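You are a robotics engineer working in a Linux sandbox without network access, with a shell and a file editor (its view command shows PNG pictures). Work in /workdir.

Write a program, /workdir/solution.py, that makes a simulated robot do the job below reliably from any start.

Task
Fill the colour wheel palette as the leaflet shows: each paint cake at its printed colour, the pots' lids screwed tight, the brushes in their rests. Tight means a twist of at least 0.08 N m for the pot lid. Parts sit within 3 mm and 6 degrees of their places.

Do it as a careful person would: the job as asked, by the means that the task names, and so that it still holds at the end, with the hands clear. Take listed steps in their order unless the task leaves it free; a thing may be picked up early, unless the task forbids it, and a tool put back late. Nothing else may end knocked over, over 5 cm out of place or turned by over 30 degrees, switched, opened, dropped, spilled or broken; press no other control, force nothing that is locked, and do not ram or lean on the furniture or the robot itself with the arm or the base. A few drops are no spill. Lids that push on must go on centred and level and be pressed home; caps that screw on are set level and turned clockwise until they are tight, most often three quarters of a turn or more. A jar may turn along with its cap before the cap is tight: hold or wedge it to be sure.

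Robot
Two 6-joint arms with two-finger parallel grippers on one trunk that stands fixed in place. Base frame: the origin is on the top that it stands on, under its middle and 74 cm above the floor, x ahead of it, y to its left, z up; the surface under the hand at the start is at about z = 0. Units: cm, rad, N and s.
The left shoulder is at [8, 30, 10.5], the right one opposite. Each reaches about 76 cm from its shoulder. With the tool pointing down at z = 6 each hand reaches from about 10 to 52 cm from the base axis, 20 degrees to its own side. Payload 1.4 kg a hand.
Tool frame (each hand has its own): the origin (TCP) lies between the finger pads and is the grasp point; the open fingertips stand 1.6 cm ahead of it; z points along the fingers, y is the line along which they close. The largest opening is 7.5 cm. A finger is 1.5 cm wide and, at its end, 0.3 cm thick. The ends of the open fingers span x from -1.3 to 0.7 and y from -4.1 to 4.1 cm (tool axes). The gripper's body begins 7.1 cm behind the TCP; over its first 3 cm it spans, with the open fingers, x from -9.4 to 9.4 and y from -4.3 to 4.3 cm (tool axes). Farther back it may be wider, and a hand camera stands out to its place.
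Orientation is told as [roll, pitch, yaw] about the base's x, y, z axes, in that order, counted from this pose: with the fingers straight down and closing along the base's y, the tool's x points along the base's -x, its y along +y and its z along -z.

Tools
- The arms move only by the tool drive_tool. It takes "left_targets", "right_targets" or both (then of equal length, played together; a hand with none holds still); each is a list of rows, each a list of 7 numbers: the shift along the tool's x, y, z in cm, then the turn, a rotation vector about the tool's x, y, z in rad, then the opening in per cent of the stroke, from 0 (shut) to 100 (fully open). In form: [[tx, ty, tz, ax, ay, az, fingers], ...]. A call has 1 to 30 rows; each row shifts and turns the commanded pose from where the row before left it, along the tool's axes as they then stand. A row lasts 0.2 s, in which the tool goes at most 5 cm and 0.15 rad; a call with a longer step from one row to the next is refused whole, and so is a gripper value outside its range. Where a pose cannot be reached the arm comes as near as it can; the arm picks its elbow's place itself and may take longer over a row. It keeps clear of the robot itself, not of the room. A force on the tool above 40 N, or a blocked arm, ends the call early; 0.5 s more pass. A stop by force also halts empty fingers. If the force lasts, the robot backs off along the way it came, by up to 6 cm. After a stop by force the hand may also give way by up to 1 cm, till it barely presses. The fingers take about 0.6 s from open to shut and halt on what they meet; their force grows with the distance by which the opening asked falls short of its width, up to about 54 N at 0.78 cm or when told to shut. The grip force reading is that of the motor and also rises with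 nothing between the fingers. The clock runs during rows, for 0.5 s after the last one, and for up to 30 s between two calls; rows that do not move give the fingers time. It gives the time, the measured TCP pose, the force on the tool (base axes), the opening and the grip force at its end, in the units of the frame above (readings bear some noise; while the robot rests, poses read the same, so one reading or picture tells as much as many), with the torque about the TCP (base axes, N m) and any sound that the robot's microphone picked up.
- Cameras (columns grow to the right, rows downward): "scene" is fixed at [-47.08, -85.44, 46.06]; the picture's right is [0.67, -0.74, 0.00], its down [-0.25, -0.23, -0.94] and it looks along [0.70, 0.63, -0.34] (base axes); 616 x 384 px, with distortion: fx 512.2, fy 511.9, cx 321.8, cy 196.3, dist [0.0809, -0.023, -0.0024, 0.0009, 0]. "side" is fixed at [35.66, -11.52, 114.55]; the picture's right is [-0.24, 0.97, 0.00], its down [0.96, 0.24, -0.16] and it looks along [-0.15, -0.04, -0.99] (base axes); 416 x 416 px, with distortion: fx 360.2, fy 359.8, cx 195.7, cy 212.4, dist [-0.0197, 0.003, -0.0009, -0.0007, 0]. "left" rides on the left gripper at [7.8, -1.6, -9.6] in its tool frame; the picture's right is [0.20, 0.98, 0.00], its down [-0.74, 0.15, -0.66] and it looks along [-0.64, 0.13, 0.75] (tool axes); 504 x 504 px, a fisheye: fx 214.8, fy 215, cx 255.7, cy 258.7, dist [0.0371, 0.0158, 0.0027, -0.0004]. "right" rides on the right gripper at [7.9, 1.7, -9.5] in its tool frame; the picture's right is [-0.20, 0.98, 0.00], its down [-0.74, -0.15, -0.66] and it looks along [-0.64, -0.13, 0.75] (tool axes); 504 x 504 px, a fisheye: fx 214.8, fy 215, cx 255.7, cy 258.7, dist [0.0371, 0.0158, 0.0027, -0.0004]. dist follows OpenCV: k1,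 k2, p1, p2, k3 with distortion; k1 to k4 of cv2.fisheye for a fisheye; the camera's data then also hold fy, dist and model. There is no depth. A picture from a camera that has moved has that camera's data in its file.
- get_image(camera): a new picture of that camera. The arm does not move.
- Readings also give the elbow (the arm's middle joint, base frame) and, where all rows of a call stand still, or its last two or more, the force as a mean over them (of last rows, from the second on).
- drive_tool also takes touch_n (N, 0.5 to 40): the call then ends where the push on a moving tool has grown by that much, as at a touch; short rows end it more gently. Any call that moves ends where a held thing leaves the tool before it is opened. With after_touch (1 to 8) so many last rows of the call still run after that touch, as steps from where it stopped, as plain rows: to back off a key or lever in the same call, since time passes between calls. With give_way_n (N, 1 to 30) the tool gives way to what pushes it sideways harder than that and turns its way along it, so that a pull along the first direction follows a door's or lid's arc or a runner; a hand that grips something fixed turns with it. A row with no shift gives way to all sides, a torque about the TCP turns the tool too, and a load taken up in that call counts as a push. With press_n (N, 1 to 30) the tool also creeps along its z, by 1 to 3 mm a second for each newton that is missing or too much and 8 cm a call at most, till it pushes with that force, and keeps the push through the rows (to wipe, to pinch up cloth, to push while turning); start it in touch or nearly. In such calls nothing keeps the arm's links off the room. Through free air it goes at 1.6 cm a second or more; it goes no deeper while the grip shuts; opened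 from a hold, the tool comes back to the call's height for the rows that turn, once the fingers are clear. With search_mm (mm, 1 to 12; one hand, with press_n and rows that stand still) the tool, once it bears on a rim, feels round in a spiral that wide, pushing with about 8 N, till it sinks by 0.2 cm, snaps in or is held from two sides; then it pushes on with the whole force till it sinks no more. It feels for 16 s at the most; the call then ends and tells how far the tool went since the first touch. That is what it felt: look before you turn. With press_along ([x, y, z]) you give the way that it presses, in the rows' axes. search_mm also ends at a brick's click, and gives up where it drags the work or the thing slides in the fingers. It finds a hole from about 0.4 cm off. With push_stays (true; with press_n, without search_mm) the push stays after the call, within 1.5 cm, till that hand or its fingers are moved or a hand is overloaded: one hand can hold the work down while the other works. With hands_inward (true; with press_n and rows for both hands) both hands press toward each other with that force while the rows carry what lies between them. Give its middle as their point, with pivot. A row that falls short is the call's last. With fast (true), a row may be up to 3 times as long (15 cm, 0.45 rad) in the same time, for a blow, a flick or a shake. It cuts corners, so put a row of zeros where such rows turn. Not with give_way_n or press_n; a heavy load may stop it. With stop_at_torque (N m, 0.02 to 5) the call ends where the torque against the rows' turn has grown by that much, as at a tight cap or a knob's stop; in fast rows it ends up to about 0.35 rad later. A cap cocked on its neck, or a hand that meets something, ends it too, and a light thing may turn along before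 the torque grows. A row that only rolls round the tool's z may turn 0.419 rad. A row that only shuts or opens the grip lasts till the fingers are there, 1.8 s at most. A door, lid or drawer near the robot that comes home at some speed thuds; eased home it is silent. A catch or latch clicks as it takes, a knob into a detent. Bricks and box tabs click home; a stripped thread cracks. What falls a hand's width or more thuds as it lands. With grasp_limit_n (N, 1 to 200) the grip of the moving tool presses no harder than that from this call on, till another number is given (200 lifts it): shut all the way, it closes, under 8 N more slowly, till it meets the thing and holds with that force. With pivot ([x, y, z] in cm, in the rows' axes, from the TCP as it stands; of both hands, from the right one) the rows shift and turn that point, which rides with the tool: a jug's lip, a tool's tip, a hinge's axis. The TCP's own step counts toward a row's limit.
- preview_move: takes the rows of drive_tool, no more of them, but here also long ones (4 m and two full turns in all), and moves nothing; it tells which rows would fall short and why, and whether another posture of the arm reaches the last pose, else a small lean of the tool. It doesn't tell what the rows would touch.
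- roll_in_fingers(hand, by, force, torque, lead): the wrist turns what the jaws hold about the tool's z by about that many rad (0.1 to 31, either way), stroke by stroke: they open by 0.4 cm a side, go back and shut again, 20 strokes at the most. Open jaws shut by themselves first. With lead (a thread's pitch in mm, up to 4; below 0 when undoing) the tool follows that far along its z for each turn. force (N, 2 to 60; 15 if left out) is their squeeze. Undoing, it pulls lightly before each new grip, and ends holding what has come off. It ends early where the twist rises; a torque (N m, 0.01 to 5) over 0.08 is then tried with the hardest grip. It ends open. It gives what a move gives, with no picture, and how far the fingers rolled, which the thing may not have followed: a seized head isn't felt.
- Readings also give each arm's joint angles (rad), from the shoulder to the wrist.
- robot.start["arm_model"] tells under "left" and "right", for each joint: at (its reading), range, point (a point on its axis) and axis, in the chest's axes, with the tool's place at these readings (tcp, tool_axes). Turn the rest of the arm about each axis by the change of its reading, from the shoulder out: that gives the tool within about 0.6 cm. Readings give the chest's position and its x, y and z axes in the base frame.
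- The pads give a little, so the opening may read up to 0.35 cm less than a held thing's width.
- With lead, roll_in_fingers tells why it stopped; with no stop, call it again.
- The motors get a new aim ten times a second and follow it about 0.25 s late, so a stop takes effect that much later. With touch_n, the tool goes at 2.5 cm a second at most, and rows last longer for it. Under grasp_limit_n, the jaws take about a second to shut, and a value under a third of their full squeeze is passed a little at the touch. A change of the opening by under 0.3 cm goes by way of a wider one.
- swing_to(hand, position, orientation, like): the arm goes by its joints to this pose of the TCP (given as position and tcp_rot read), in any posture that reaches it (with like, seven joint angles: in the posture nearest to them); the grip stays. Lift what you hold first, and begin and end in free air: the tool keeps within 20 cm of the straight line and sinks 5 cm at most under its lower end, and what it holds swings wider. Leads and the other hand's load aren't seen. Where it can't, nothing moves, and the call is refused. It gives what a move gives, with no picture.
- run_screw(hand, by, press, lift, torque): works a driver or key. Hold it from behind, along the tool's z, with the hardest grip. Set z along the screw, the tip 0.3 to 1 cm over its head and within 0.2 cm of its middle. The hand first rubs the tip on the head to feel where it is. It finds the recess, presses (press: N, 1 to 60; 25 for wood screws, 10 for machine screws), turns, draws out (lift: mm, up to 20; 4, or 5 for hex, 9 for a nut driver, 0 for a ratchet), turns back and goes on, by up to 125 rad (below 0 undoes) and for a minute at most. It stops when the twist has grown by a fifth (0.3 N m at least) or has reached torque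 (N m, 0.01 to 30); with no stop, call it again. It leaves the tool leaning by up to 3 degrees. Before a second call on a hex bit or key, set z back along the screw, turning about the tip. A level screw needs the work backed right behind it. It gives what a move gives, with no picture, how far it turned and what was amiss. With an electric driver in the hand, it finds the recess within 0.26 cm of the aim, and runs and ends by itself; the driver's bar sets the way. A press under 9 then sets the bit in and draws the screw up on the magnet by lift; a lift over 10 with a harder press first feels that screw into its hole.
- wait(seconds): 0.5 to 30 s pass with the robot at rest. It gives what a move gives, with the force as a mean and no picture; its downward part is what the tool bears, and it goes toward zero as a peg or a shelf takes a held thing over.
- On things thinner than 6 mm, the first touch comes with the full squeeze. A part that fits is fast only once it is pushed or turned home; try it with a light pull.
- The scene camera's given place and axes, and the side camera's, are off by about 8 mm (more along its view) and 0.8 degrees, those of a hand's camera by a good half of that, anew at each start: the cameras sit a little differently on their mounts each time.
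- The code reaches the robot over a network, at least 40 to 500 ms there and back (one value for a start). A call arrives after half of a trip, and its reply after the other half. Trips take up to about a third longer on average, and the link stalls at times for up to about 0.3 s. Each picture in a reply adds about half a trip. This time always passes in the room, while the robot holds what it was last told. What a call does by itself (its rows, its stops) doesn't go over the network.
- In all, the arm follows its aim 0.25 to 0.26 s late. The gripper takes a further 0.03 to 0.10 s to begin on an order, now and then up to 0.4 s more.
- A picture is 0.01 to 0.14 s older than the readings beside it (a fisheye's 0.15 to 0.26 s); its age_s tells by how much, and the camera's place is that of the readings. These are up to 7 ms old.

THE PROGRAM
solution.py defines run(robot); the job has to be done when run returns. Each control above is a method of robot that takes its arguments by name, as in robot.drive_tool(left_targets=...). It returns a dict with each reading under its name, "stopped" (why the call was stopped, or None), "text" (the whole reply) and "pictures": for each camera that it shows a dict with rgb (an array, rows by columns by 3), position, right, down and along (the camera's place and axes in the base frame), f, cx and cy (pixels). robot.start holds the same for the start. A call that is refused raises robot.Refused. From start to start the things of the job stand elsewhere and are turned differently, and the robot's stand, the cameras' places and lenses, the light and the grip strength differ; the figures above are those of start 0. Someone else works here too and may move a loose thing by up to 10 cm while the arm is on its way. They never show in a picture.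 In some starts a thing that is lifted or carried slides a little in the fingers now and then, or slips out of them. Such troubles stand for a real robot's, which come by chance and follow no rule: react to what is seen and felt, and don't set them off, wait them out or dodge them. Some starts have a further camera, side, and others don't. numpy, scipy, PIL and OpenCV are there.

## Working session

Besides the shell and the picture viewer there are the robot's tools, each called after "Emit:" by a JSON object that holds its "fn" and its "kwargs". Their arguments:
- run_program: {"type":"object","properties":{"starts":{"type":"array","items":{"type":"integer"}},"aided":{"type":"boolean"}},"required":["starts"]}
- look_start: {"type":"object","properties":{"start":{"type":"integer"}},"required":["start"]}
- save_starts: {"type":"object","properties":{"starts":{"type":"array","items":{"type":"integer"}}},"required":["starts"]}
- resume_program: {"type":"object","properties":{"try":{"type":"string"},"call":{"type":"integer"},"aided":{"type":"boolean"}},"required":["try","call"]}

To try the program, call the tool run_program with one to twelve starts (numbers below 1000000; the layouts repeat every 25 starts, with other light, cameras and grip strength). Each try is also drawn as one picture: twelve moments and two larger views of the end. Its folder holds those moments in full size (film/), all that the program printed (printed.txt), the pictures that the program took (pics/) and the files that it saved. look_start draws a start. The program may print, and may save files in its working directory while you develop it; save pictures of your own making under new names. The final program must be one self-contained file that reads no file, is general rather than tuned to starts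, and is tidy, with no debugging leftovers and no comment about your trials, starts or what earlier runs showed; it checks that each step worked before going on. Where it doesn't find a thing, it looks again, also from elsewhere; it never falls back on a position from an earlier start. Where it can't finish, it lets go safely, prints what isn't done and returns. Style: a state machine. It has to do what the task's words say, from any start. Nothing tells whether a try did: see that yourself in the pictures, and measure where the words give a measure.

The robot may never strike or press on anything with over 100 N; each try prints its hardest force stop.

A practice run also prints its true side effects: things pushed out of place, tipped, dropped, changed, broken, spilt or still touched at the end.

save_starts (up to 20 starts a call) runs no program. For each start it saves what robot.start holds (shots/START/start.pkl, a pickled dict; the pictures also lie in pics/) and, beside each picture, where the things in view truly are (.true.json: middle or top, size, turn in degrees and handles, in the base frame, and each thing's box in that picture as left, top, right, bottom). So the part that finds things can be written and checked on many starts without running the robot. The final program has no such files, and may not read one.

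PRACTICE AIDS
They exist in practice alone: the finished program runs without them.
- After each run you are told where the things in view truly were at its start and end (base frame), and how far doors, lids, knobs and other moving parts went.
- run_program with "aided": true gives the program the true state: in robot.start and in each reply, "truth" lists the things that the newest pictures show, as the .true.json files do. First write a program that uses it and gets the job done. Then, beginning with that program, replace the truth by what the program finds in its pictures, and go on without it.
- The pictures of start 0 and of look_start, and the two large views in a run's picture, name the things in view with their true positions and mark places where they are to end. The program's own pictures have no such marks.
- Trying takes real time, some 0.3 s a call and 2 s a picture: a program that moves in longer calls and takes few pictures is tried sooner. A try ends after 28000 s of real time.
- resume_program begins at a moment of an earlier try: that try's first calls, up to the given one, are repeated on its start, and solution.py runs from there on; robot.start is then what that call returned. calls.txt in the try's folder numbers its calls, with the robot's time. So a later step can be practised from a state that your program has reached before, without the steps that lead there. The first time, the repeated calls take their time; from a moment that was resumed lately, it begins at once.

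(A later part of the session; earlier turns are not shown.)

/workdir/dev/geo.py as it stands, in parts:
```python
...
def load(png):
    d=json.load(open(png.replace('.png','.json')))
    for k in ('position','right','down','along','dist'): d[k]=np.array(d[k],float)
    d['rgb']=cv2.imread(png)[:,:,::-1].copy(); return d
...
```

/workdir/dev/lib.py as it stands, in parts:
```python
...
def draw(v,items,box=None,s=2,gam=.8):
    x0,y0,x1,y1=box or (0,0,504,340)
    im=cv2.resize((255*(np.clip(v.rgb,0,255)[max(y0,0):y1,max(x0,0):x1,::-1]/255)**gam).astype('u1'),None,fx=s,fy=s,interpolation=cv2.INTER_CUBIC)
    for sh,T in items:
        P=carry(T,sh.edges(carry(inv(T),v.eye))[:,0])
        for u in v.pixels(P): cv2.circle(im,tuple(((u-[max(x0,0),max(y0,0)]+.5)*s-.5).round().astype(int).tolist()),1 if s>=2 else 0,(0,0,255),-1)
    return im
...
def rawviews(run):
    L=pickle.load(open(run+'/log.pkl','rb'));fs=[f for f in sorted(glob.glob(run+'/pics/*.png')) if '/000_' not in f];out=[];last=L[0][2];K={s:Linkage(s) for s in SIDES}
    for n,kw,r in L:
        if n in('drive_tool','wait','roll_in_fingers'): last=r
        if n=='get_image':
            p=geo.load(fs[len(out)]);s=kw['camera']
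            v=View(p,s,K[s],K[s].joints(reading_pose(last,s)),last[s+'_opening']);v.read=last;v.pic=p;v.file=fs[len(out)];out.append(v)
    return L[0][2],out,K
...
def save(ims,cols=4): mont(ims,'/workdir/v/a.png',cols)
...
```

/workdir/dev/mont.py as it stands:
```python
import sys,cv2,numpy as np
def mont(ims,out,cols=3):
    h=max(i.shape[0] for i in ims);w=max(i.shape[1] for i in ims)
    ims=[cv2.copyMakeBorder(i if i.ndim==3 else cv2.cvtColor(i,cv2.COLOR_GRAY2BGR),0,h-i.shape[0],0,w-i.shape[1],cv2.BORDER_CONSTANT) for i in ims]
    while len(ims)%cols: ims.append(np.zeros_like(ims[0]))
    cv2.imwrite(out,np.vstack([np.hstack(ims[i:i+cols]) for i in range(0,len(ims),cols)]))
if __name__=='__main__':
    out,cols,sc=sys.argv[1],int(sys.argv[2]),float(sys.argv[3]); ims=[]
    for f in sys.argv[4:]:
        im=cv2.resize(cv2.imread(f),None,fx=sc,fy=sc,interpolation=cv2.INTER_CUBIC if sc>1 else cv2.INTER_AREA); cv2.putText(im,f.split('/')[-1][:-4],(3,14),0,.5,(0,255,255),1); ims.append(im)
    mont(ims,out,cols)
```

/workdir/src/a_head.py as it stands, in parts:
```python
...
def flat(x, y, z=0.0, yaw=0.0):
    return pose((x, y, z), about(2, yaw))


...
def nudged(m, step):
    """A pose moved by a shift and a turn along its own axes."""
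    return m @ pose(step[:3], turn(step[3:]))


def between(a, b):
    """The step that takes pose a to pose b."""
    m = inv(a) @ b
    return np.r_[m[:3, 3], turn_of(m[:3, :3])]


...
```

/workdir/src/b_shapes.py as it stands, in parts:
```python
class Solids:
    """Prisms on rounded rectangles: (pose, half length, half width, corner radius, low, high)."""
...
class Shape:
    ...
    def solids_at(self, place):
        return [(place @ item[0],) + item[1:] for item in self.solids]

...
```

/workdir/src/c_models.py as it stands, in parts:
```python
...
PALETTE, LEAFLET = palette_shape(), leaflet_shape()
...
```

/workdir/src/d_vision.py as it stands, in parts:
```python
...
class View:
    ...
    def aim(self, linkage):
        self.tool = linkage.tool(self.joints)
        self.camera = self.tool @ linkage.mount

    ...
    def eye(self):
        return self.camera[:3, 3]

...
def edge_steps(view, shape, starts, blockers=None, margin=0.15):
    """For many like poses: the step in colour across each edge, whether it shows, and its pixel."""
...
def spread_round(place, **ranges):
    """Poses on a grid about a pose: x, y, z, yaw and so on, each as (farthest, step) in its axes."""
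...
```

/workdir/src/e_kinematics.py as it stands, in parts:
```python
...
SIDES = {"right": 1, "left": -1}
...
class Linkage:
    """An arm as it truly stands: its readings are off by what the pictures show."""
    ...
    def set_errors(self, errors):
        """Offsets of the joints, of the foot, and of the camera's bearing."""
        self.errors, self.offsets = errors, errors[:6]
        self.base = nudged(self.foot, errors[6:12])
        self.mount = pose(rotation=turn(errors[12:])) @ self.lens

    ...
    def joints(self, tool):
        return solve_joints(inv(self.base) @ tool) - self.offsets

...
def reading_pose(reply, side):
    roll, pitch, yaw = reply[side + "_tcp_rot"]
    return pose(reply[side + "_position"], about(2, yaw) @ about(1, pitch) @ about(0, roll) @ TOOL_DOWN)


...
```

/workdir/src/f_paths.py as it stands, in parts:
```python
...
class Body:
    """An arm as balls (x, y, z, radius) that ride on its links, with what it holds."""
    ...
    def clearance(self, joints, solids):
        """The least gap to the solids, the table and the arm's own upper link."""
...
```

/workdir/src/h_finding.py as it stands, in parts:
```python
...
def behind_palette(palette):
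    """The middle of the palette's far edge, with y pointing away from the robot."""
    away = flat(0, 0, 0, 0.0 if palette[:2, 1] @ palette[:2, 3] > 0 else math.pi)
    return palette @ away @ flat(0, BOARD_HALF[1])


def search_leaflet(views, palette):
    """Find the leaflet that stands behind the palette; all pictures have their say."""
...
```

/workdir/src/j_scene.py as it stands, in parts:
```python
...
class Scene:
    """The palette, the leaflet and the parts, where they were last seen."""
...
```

View /workdir/v/a.png

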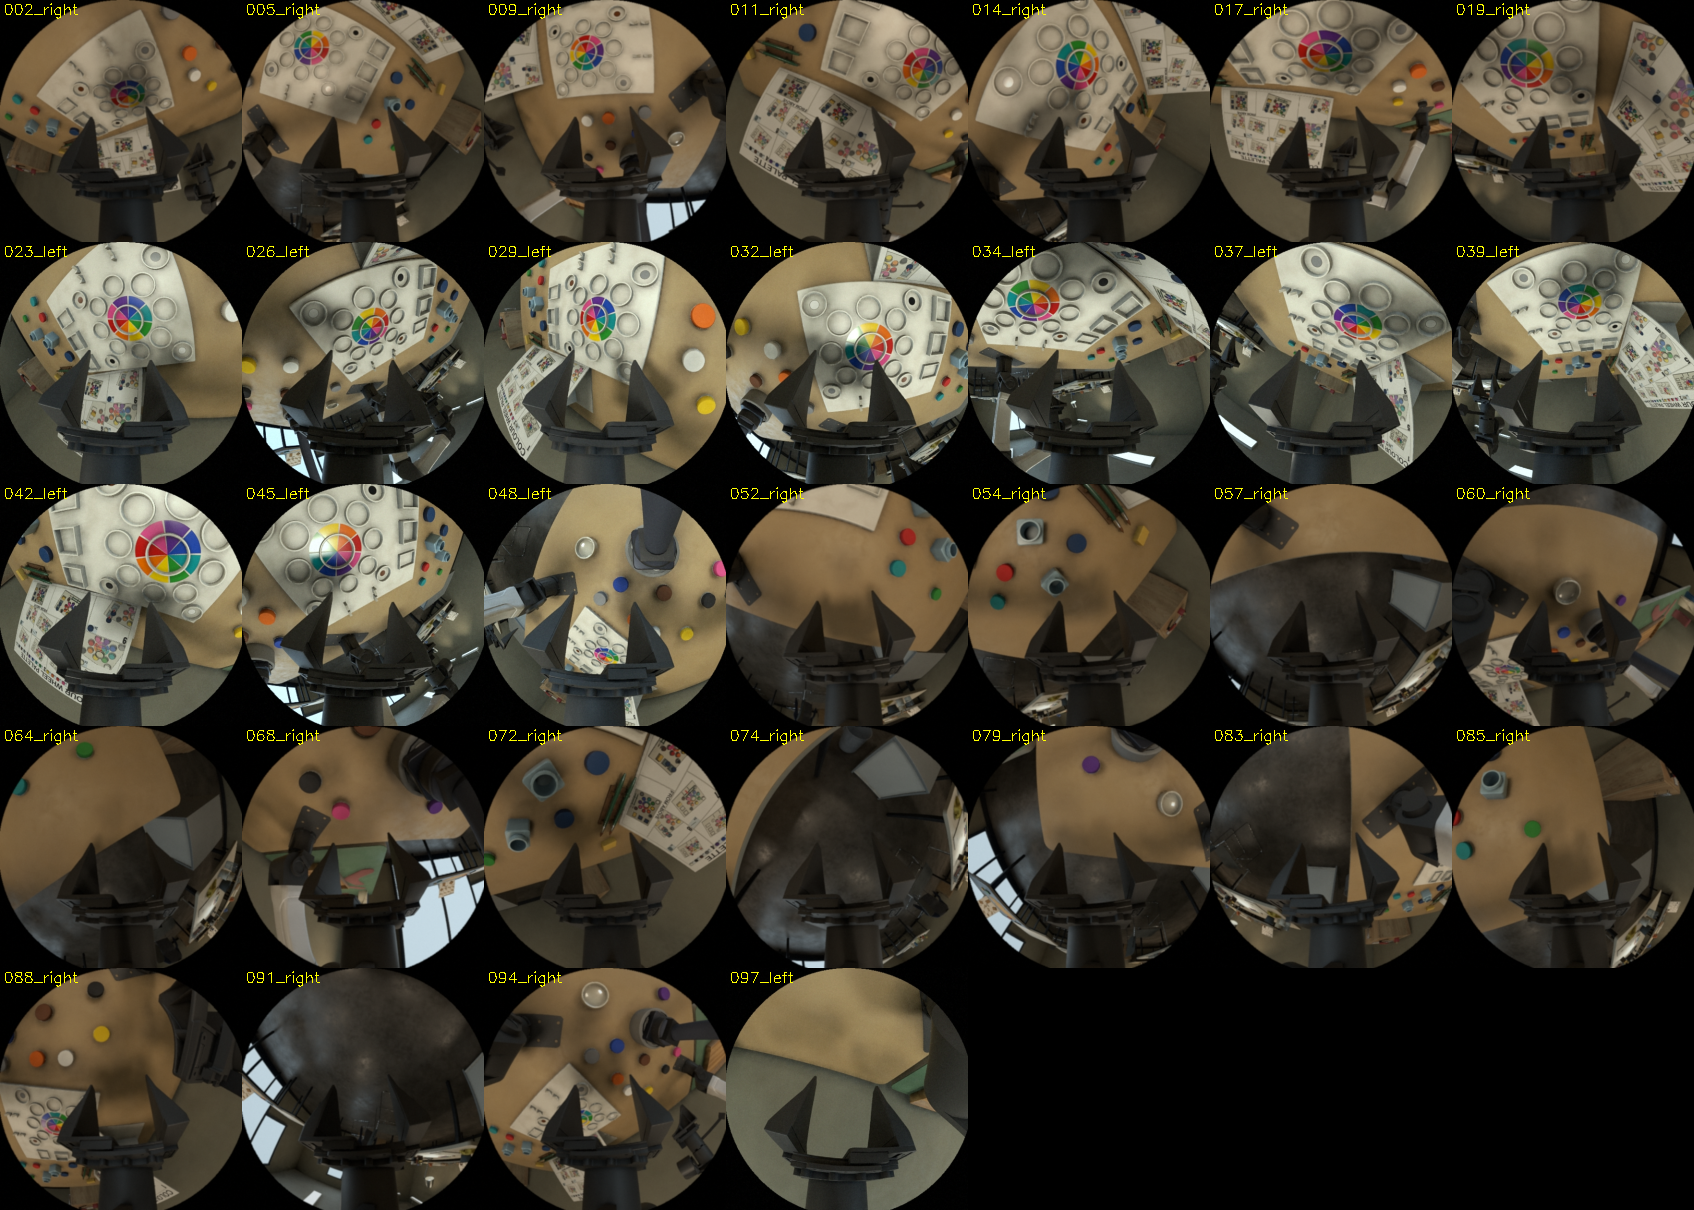

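```bash
cd /workdir/dev; cat >> lib.py <<'E'
def jobviews(run):
    run='/workdir/runs/'+run;st,V,K=rawviews(run);J=pickle.load(open(run+'/job.pkl','rb'))
    for s in K: K[s].lens=J['link'][s][0];K[s].set_errors(J['link'][s][1])
    for v in V: v.aim(K[v.side])
    sc=Scene();sc.palette=J['palette'];sc.leaflet=J['leaflet']
    L=pickle.load(open(run+'/log.pkl','rb'));tr={}
    for n,kw,r in L:
        for t in (r or {}).get('truth',[]): tr[t['name'],tuple(t['centre'])]=t
    return sc,V,K,list(tr.values())
E
cat > f3.py <<'E'
from lib import *
for run in ('007_start0','007_start2','007_start20'):
    L=pickle.load(open(f'/workdir/runs/{run}/log.pkl','rb'));N=[kw for n,kw,r in L if n=='note']
    E=np.array([n['q']-n['path'][-1] for n in N])*1000;S=np.array([np.sign(n['path'][-1]-(n['path'][-2] if len(n['path'])>1 else n['q0'])) for n in N])
    print(run,'along',(E*S).mean(0),'bias',E.mean(0),'std',E.std(0),'max',abs(E).max(0))
    sc,V,K,tr=jobviews(run);place=behind_palette(sc.palette)@flat(0,5.)
    for ranges in (dict(x=(12, 6), y=(4.0, 0.25), yaw=(0.14, 0.02)), dict(x=(18, 0.25)),dict(x=(0.6, 0.2), y=(0.6, 0.2), yaw=(0.03, 0.01))):
        starts = spread_round(place, **ranges)
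        steps, shown = np.concatenate([edge_steps(view, LEAFLET, starts)[:2] for view in V[:15]], -1)
        score = (steps * shown).sum(1) / (shown.sum(1) + 60);place = starts[score.argmax()];print('  ',between(behind_palette(sc.palette),place),score.max())
    for s in K: print('  ',K[s].errors)
    if run=='007_start2': save([draw(v,[(LEAFLET,place),(PALETTE,sc.palette)],(0,0,504,504),.8) for v in V[:16]])
E
python f3.py
```

```text
007_start0 along [ 8.521  0.617  0.835 -2.766 -9.547 -2.416] bias [ 2.582 -0.061 -0.979  2.124  2.676  1.767] std [16.353  9.843 12.635  9.483 15.021  9.379] max [56.932 24.637 28.406 26.925 29.631 28.875]
   [ 6.    5.    0.    0.    0.   -0.04] 0.543295
   [ 4.002  5.08   0.     0.     0.    -0.04 ] 0.8669822
   [ 4.002  5.08   0.     0.     0.    -0.04 ] 0.8669822
   [-0.01  -0.     0.025 -0.031 -0.008 -0.019  0.052 -0.186  0.536  0.001 -0.006 -0.002  0.006  0.     0.002]
   [-0.012 -0.018  0.009 -0.046 -0.013 -0.032 -0.052  0.186  0.302  0.02   0.004 -0.003 -0.004  0.004 -0.002]
007_start2 along [ 2.578  1.298  8.808 -2.277 -9.587 -5.448] bias [ 2.754 -1.096 -1.956  3.272  1.455  2.961] std [11.204 13.62  21.402 11.956 12.768 15.144] max [40.422 34.459 86.79  36.303 29.011 39.067]
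   [12.    4.75  0.    0.    0.   -0.02] 0.33698508
   [10.5   4.78  0.    0.    0.   -0.02] 0.48709336
   [ 9.9    4.792  0.     0.     0.    -0.04 ] 0.4916496
   [ 0.012 -0.009  0.007 -0.039 -0.016 -0.001 -0.078 -0.159  0.254 -0.01   0.003  0.003  0.     0.007 -0.   ]
   [ 0.02  -0.004  0.024  0.005  0.011  0.077  0.078  0.159  0.182  0.01  -0.003  0.005  0.     0.008  0.01 ]
007_start20 along [-1.073  0.858  4.629  3.723 -9.855 -5.489] bias [ 1.324  1.653  2.167 -0.168 -0.277  0.639] std [10.256 10.726 22.304 13.026 14.517 10.856] max [ 23.271  21.09  101.976  54.835  32.412  26.46 ]
   [-6.    3.5   0.    0.    0.    0.06] 0.5035261
   [-8.995  3.32   0.     0.     0.     0.06 ] 0.8352145
   [-9.194  3.308  0.     0.     0.     0.05 ] 0.847758
   [-0.033 -0.008  0.029  0.069 -0.025  0.031  0.133 -0.134  0.154  0.     0.002 -0.008  0.002  0.001  0.003]
   [-0.022 -0.01   0.024 -0.02  -0.007  0.003 -0.133  0.134  0.162  0.012 -0.011 -0.005 -0.001  0.007 -0.002]
```

View /workdir/v/a.png

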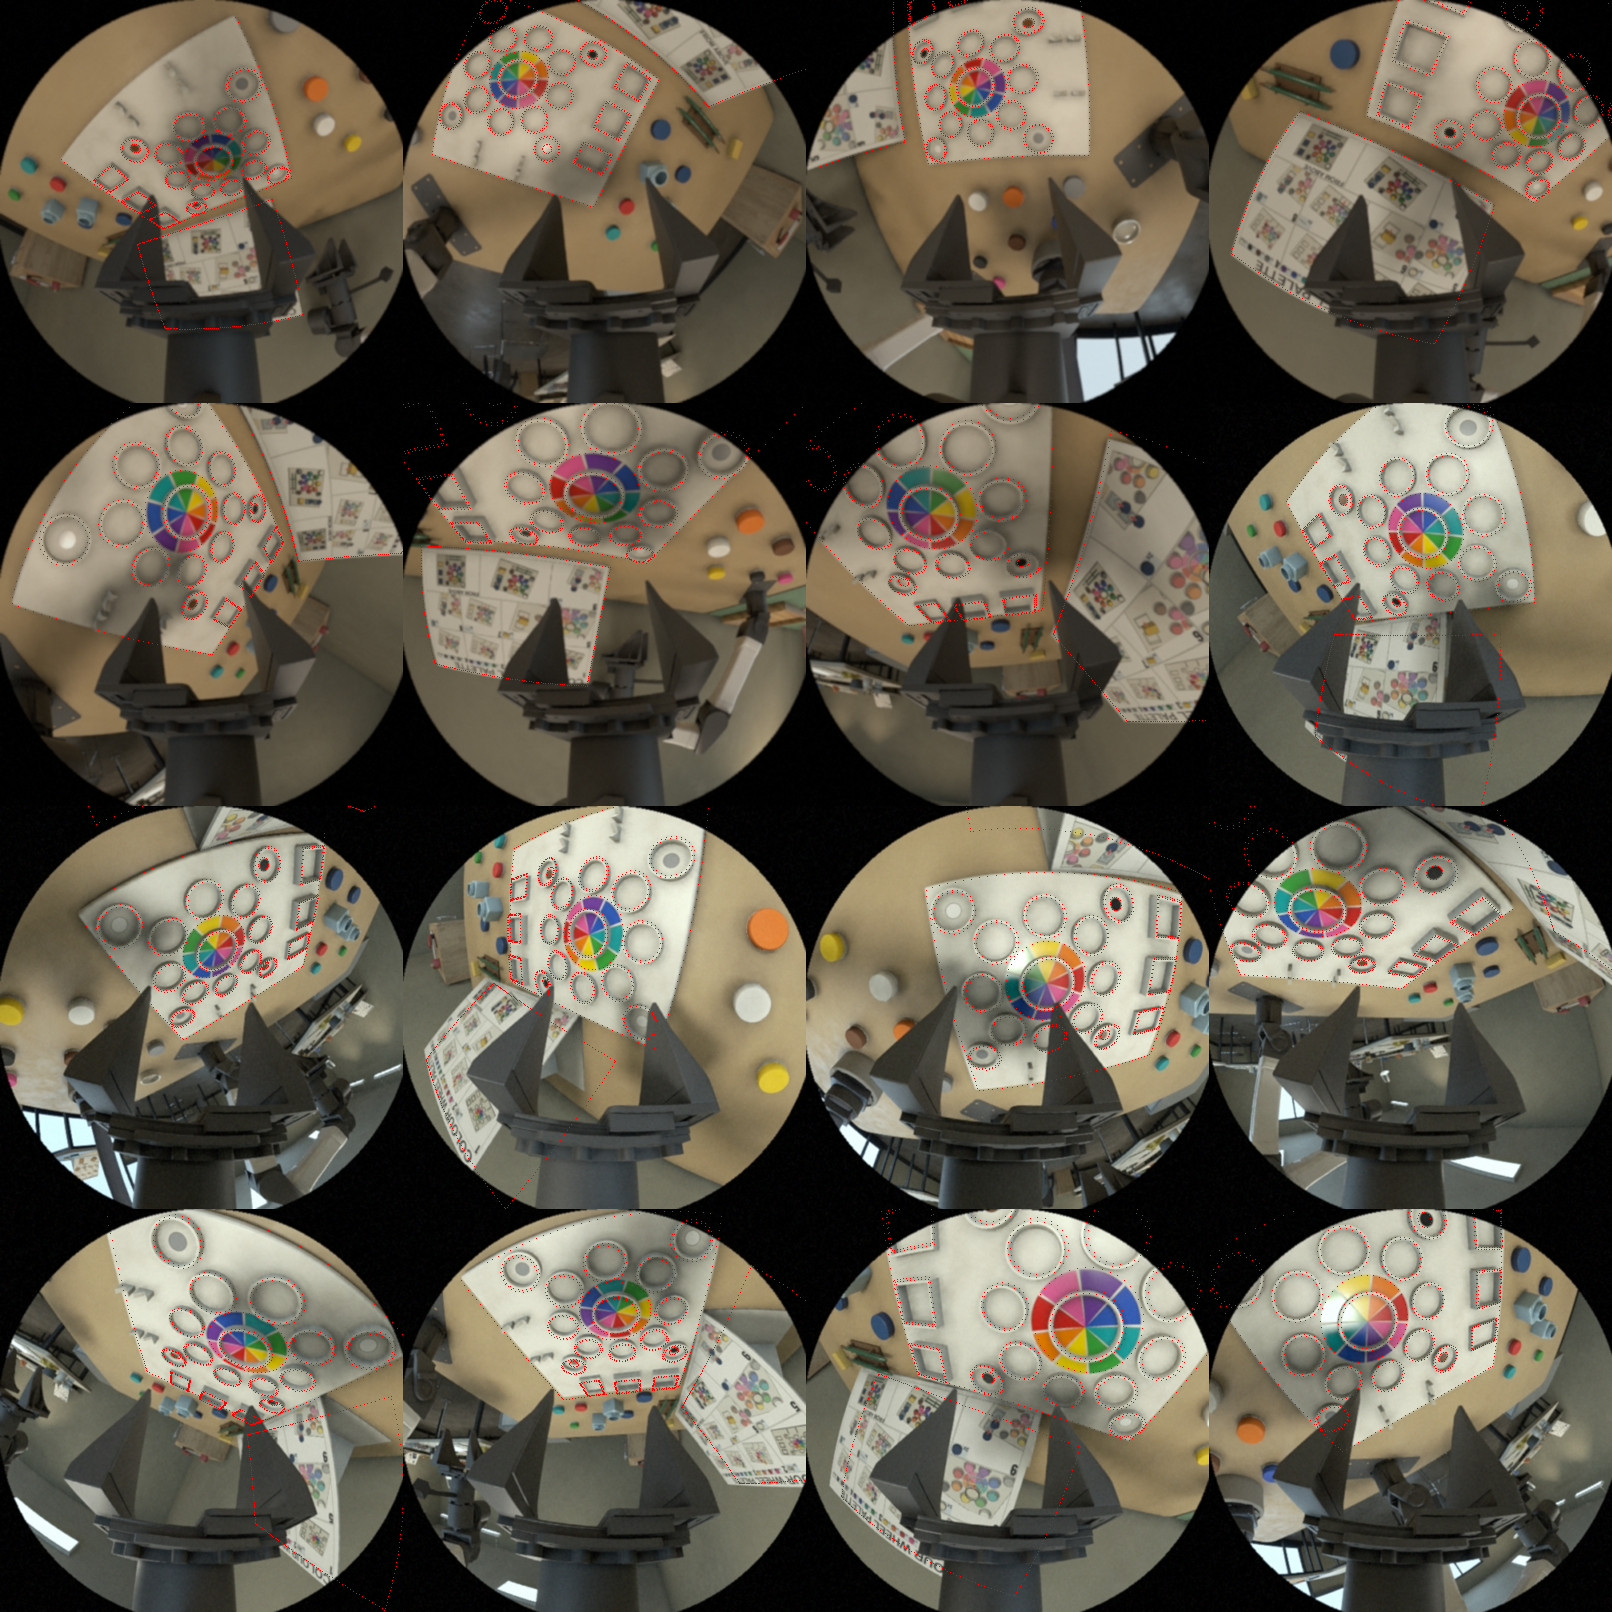

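View /workdir/runs/007_start2/film.png

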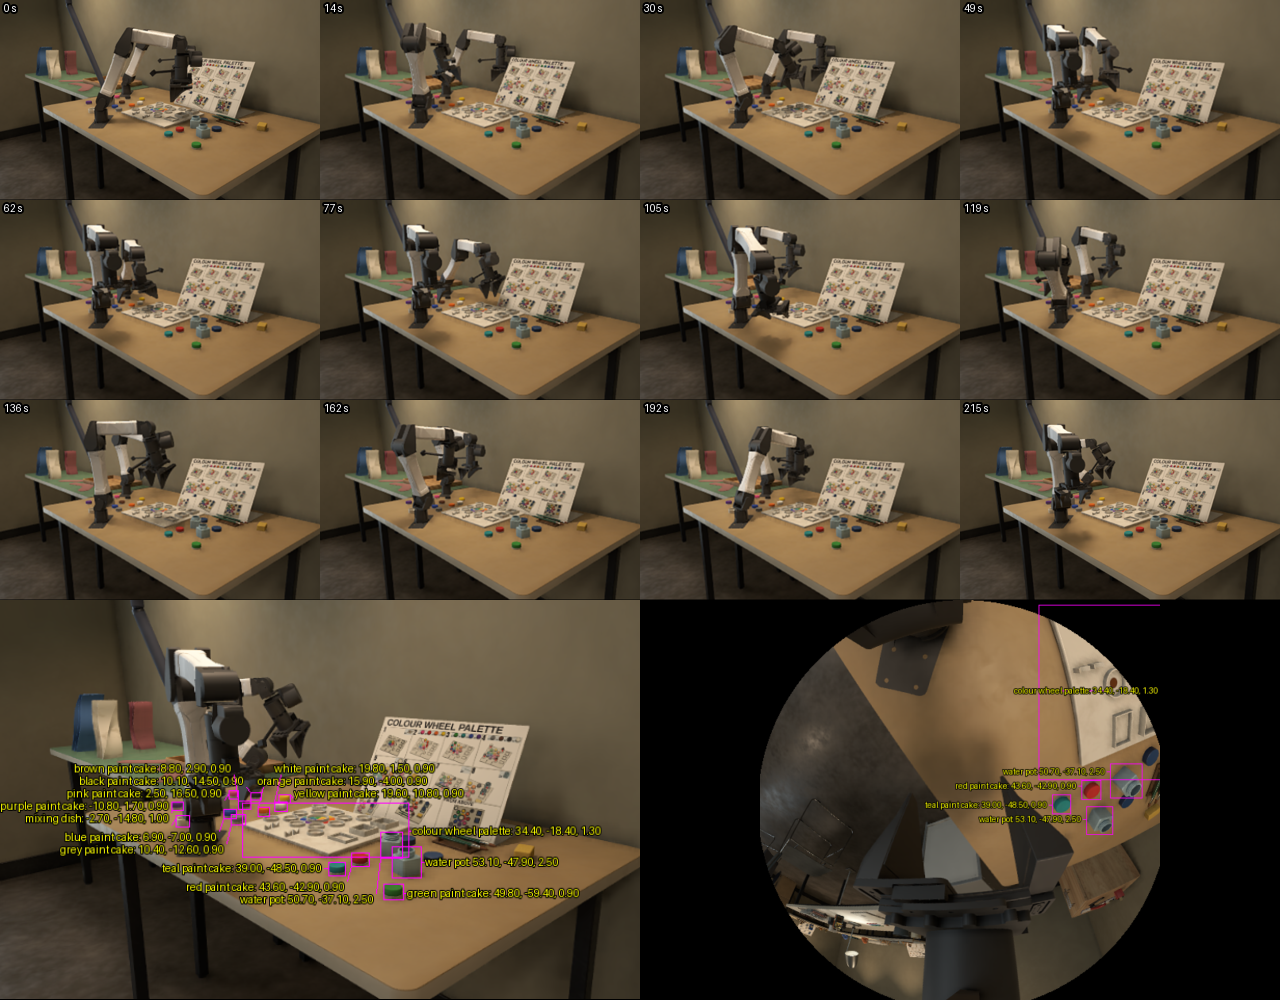

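```bash
cd /workdir/dev; cat > f4.py <<'E'
from lib import *
sc,V,K,tr=jobviews('007_start2');B=behind_palette(sc.palette)
for name,vs in (('before',V[:7]),('after',V[7:16]),('late',V[16:])):
    p=search_leaflet(vs,sc.palette);print(name,None if p is None else between(B,p))
    if name=='before': P=p
L=pickle.load(open('/workdir/runs/007_start2/log.pkl','rb'));N=[kw for n,kw,r in L if n=='note']
S=Solids(LEAFLET.solids_at(P))
for n in N[:11]:
    b=Body(K[n['side']],7.5);q=np.r_[[n['q0']],n['path']];print(n['side'],[round(b.clearance(np.linspace(a,c,30),S).min(),1) for a,c in zip(q,q[1:])],((n['q']-n['path'][-1])*1000).round())
for n,kw,r in L[:45]:
    if n=='drive_tool':print(r['time_s'],r['left_wrist_force'],r['right_wrist_force'],r['text'].split('chest axes')[-1][55:200])
E
python f4.py; ls ../runs/007_start2/film
```

```text
before [10.5   4.78  0.    0.    0.   -0.02]
after None
late None
right [np.float64(4.2)] [ -4.  -8.   0.   9.  -7. -10.]
right [np.float64(4.2)] [  8.  -4.  13. -12.  21.  13.]
right [np.float64(4.2)] [ -0.  -8.  -5.   3. -10.   2.]
right [np.float64(4.2)] [ -3.   5. -33.  10.  16.  -2.]
right [np.float64(4.2)] [21. -6.  1. 18. -8.  8.]
right [np.float64(4.2)] [ -8.   8.  -4. -10.  14.  10.]
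right [np.float64(4.2)] [  7.  -2.  -4.   1. -11. -14.]
right [np.float64(3.9)] [-15. -22.   9.  10.  10.  -4.]
left [np.float64(-1.9)] [-3. -7.  4.  0.  0. 10.]
left [np.float64(4.2)] [  1.  11.   5.  -2.  -6. -23.]
left [np.float64(4.2)] [ 1.  3. -4.  1. 15. 18.]
2.0 [0.6, -0.4, -0.3] [3.1, 0.5, 2.6] 
7.1 [0.4, 0.6, 0.6] [-2.8, 2.0, -3.3] 
14.4 [-0.5, -0.4, -0.1] [1.6, 2.6, 1.4] 
15.4 [-0.7, -0.1, 0.0] [-0.1, 2.0, 0.7] 
18.9 [0.2, 0.1, 0.1] [-5.3, -3.6, -3.1] 
24.1 [-1.3, -0.2, -0.7] [1.0, 1.4, 1.8] 
29.9 [0.3, -0.1, 0.0] [-1.8, -1.5, -2.5] 
34.4 [-0.6, -0.6, -0.7] [-5.8, -2.5, -1.8] 
39.6 [0.3, 0.2, 0.0] [1.7, -2.0, 1.5] 
42.6 [-4.5, 5.0, -1.6] [1.7, -1.7, 1.4] 
48.9 [3.4, -3.5, 1.5] [1.1, -2.0, 0.8] 
55.6 [2.3, -3.6, 0.5] [1.4, -1.3, 0.4] 
62.3 [-1.6, 7.2, -2.5] [1.4, -1.0, 0.7] 
66.3 [-1.3, 2.6, -2.7] [1.5, -1.8, 1.6] 
69.8 [2.3, -3.4, 0.4] [0.5, -0.7, 1.3] 
73.0 [-1.9, 5.7, -3.1] [1.4, -2.3, 1.0] 
00_0s.png
01_14s.png
02_30s.png
03_49s.png
04_62s.png
05_77s.png
06_105s.png
07_119s.png
08_136s.png
09_162s.png
10_192s.png
11_215s.png
```

```bash
cd /workdir/dev; cat > f5.py <<'E'
from lib import *
import sys
def data(run,side):
    L=pickle.load(open(f'/workdir/runs/{run}/log.pkl','rb'));N=Linkage(side);T0=reading_pose(L[0][2],side);C=np.eye(4);out=[]
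    for n,kw,r in L:
        if n=='drive_tool' and side+'_targets' in kw:
            for row in kw[side+'_targets']: C=nudged(C,np.array(row[:6]))
            last=r
            if 'out of reach' in r['text'] or r['stopped']: print('   !',r['time_s'],r['stopped'],r['text'][-200:]);break
        if n=='note' and kw['side']==side:
            d=kw['path'][-1]-(kw['path'][-2] if len(kw['path'])>1 else kw['q0']);out.append((C,kw['q'],np.sign(d)*(abs(d)>.04)))
    return N,T0,out
for run in sys.argv[1:]:
  for side in SIDES:
    N,T0,D=data(run,side);C=np.array([d[0] for d in D]);Q=np.array([d[1] for d in D]);S=np.array([d[2] for d in D])
    def res(x,raw=False):
        e=Q-N.joints(nudged(T0,x[:6])@C)
        if raw: return e
        return np.nan_to_num((e+S*x[6:12]-x[12:])*abs(S))
    x=least_squares(lambda x:np.r_[res(x).ravel()/.003,x[12:]/.01],np.zeros(18),loss='soft_l1').x
    print(run,side,len(D),'E0',x[:6],'d',x[6:12]*1e3,'bias',x[12:]*1e3,'std',res(x).std(0)*1e3)
    if side=='right' and run==sys.argv[1]: print(np.c_[res(x,True)*1e3*S,S,Q].round(1))
E
python f5.py 007_start0 007_start2 007_start20
```

```text
007_start0 right 20 E0 [-0.123  0.091  0.332 -0.002  0.003 -0.003] d [ 1.092 15.36  13.551 12.056 15.916 12.642] bias [  0.      0.702 -10.154  12.779   4.244   2.275] std [2.931 6.263 3.352 4.659 2.588 4.11 ]
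[[  0.9 -15.5 -22.8 -19.8   0.   -9.5   1.   -1.    1.   -1.   -0.    1.    0.5  -0.1   1.8   1.2  -0.   -0. ]
 [ -1.2  -9.7  -4.8  -5.3  -0.  -15.5  -1.    1.   -1.    1.   -0.    1.    0.3   0.1   1.5   1.4  -0.    0.3]
 [ -3.   -8.4 -27.6 -26.7 -21.2 -15.1  -1.   -1.    1.   -1.   -1.    1.   -0.8  -0.7   2.3   1.   -0.6   1.1]
 [ -4.6  -6.3 -22.6 -25.9  -8.6 -19.8   1.   -1.    1.   -1.    1.   -1.    0.7  -0.6   2.5   0.7  -0.   -1.6]
 [ -0.   -0.  -26.6 -33.2  -0.   -0.    0.   -0.    1.   -1.    0.    0.    0.3  -0.7   2.6   0.6   0.1   1.6]
 [ -7.6  -9.5  -8.3   0.9 -15.7  -7.2   1.    1.   -1.    1.    1.   -1.    1.4  -0.1   1.9   1.4   0.3  -1.1]
 [ -8.6   1.3 -23.8  -0.  -22.1 -15.3  -1.   -1.    1.    0.   -1.   -1.    0.1  -0.6   2.1   1.4  -0.3  -1.8]
 [ -0.   -7.7  -2.    0.  -11.4 -14.5  -1.    1.   -1.    0.    1.    1.   -1.   -0.2   2.    1.4  -0.    0. ]
 [ -2.6 -15.6  -0.6 -24.2 -20.4  -9.6  -1.    1.   -1.   -1.   -1.    1.   -1.3   0.2   1.6   1.2  -0.3   0.9]
 [  2.3 -18.5 -22.6 -17.2 -15.8  -9.9   1.   -1.    1.   -1.    1.    1.   -0.6   0.2   1.8   1.1  -0.2   1.6]
 [ -0.4 -21.6  -0.   -0.4 -16.3 -18.   -1.   -1.    0.    1.   -1.   -1.   -1.9   0.1   1.8   1.4  -0.2   0.3]
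 [  1.  -20.7  -4.8 -26.1  -6.5  -7.7   1.    1.   -1.   -1.    1.    1.    1.5   0.4   1.3   1.1  -0.2   1.4]
 [ -0.  -16.   -0.  -30.  -22.8 -11.4   0.    1.   -0.   -1.   -1.    1.   -0.9   0.7   1.2   0.7  -0.4   1.5]
 [ -0.3  -7.1 -22.3 -28.1 -11.1  -4.    1.    1.    1.   -1.    1.    1.    2.   -0.6   2.4   1.1  -0.2   1.3]
 [  0.3 -18.2  -9.9  -2.9 -10.9 -15.4  -1.    1.   -1.    1.    1.   -1.   -2.2   0.5   1.4   1.4   0.1   0.3]
 [  0.3 -20.7   3.8 -14.5 -14.5 -13.3   1.    1.   -1.   -1.    1.    1.    0.8   0.8   0.5   1.4   0.2   1.1]
 [ -0.1 -20.5 -18.2 -21.9 -19.9  -3.7  -1.   -1.    1.   -1.   -1.    1.   -1.5   0.4   1.4   0.9  -0.2   1.2]
 [ -6.1 -19.2 -28.8   6.8 -13.8 -12.    1.   -1.    1.    1.    1.    1.    1.2   0.    1.8   1.    0.1   1.7]
 [ -0.3 -12.6  -0.6   6.5 -17.4  -8.8  -1.    1.   -1.    1.   -1.   -1.   -0.4   0.1   1.8   1.1  -0.1   1.1]
 [  0.3 -19.6  -3.4   1.7  -7.7  -4.3  -1.    1.   -1.    1.    1.    1.   -1.8   0.6   1.    1.3   0.    1.4]]
007_start0 left 10 E0 [ 0.054  0.118  0.079 -0.009  0.001 -0.004] d [ 3.317 20.625 13.928 11.238 12.259 13.925] bias [ 0.    -4.49  -1.696  1.647  5.081 -2.272] std [3.477 4.694 5.609 3.069 2.015 4.447]
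007_start2 right 23 E0 [ 0.037  0.1    0.13  -0.004  0.     0.002] d [ 1.904 10.548 14.142 10.424 14.167 12.786] bias [ 0.    -2.606 -0.948  5.306  2.657 -0.983] std [ 4.175 10.283 16.683  8.588  2.225  3.823]
007_start2 left 12 E0 [-0.    -0.01   0.141 -0.001  0.008  0.003] d [ 4.393 21.626 14.499 13.093 11.65  18.513] bias [-0.    -5.379  8.113 -5.179 -6.001 -0.249] std [2.149 2.385 3.821 3.086 2.79  1.39 ]
007_start20 right 20 E0 [ 0.014 -0.035 -0.397  0.001  0.001 -0.   ] d [ 5.284 10.337 13.058  9.763 14.393 12.454] bias [ -0.     -3.718  15.752 -13.487  -0.554  -0.13 ] std [5.394 4.068 6.794 4.426 3.881 5.492]
007_start20 left 14 E0 [-0.077  0.043  0.109 -0.004 -0.001  0.   ] d [ 1.972 17.135 14.96  10.807 12.356 14.802] bias [-0.    -1.469 -1.654  6.159  0.946 -3.108] std [5.019 5.796 3.685 4.066 2.04  6.897]
```

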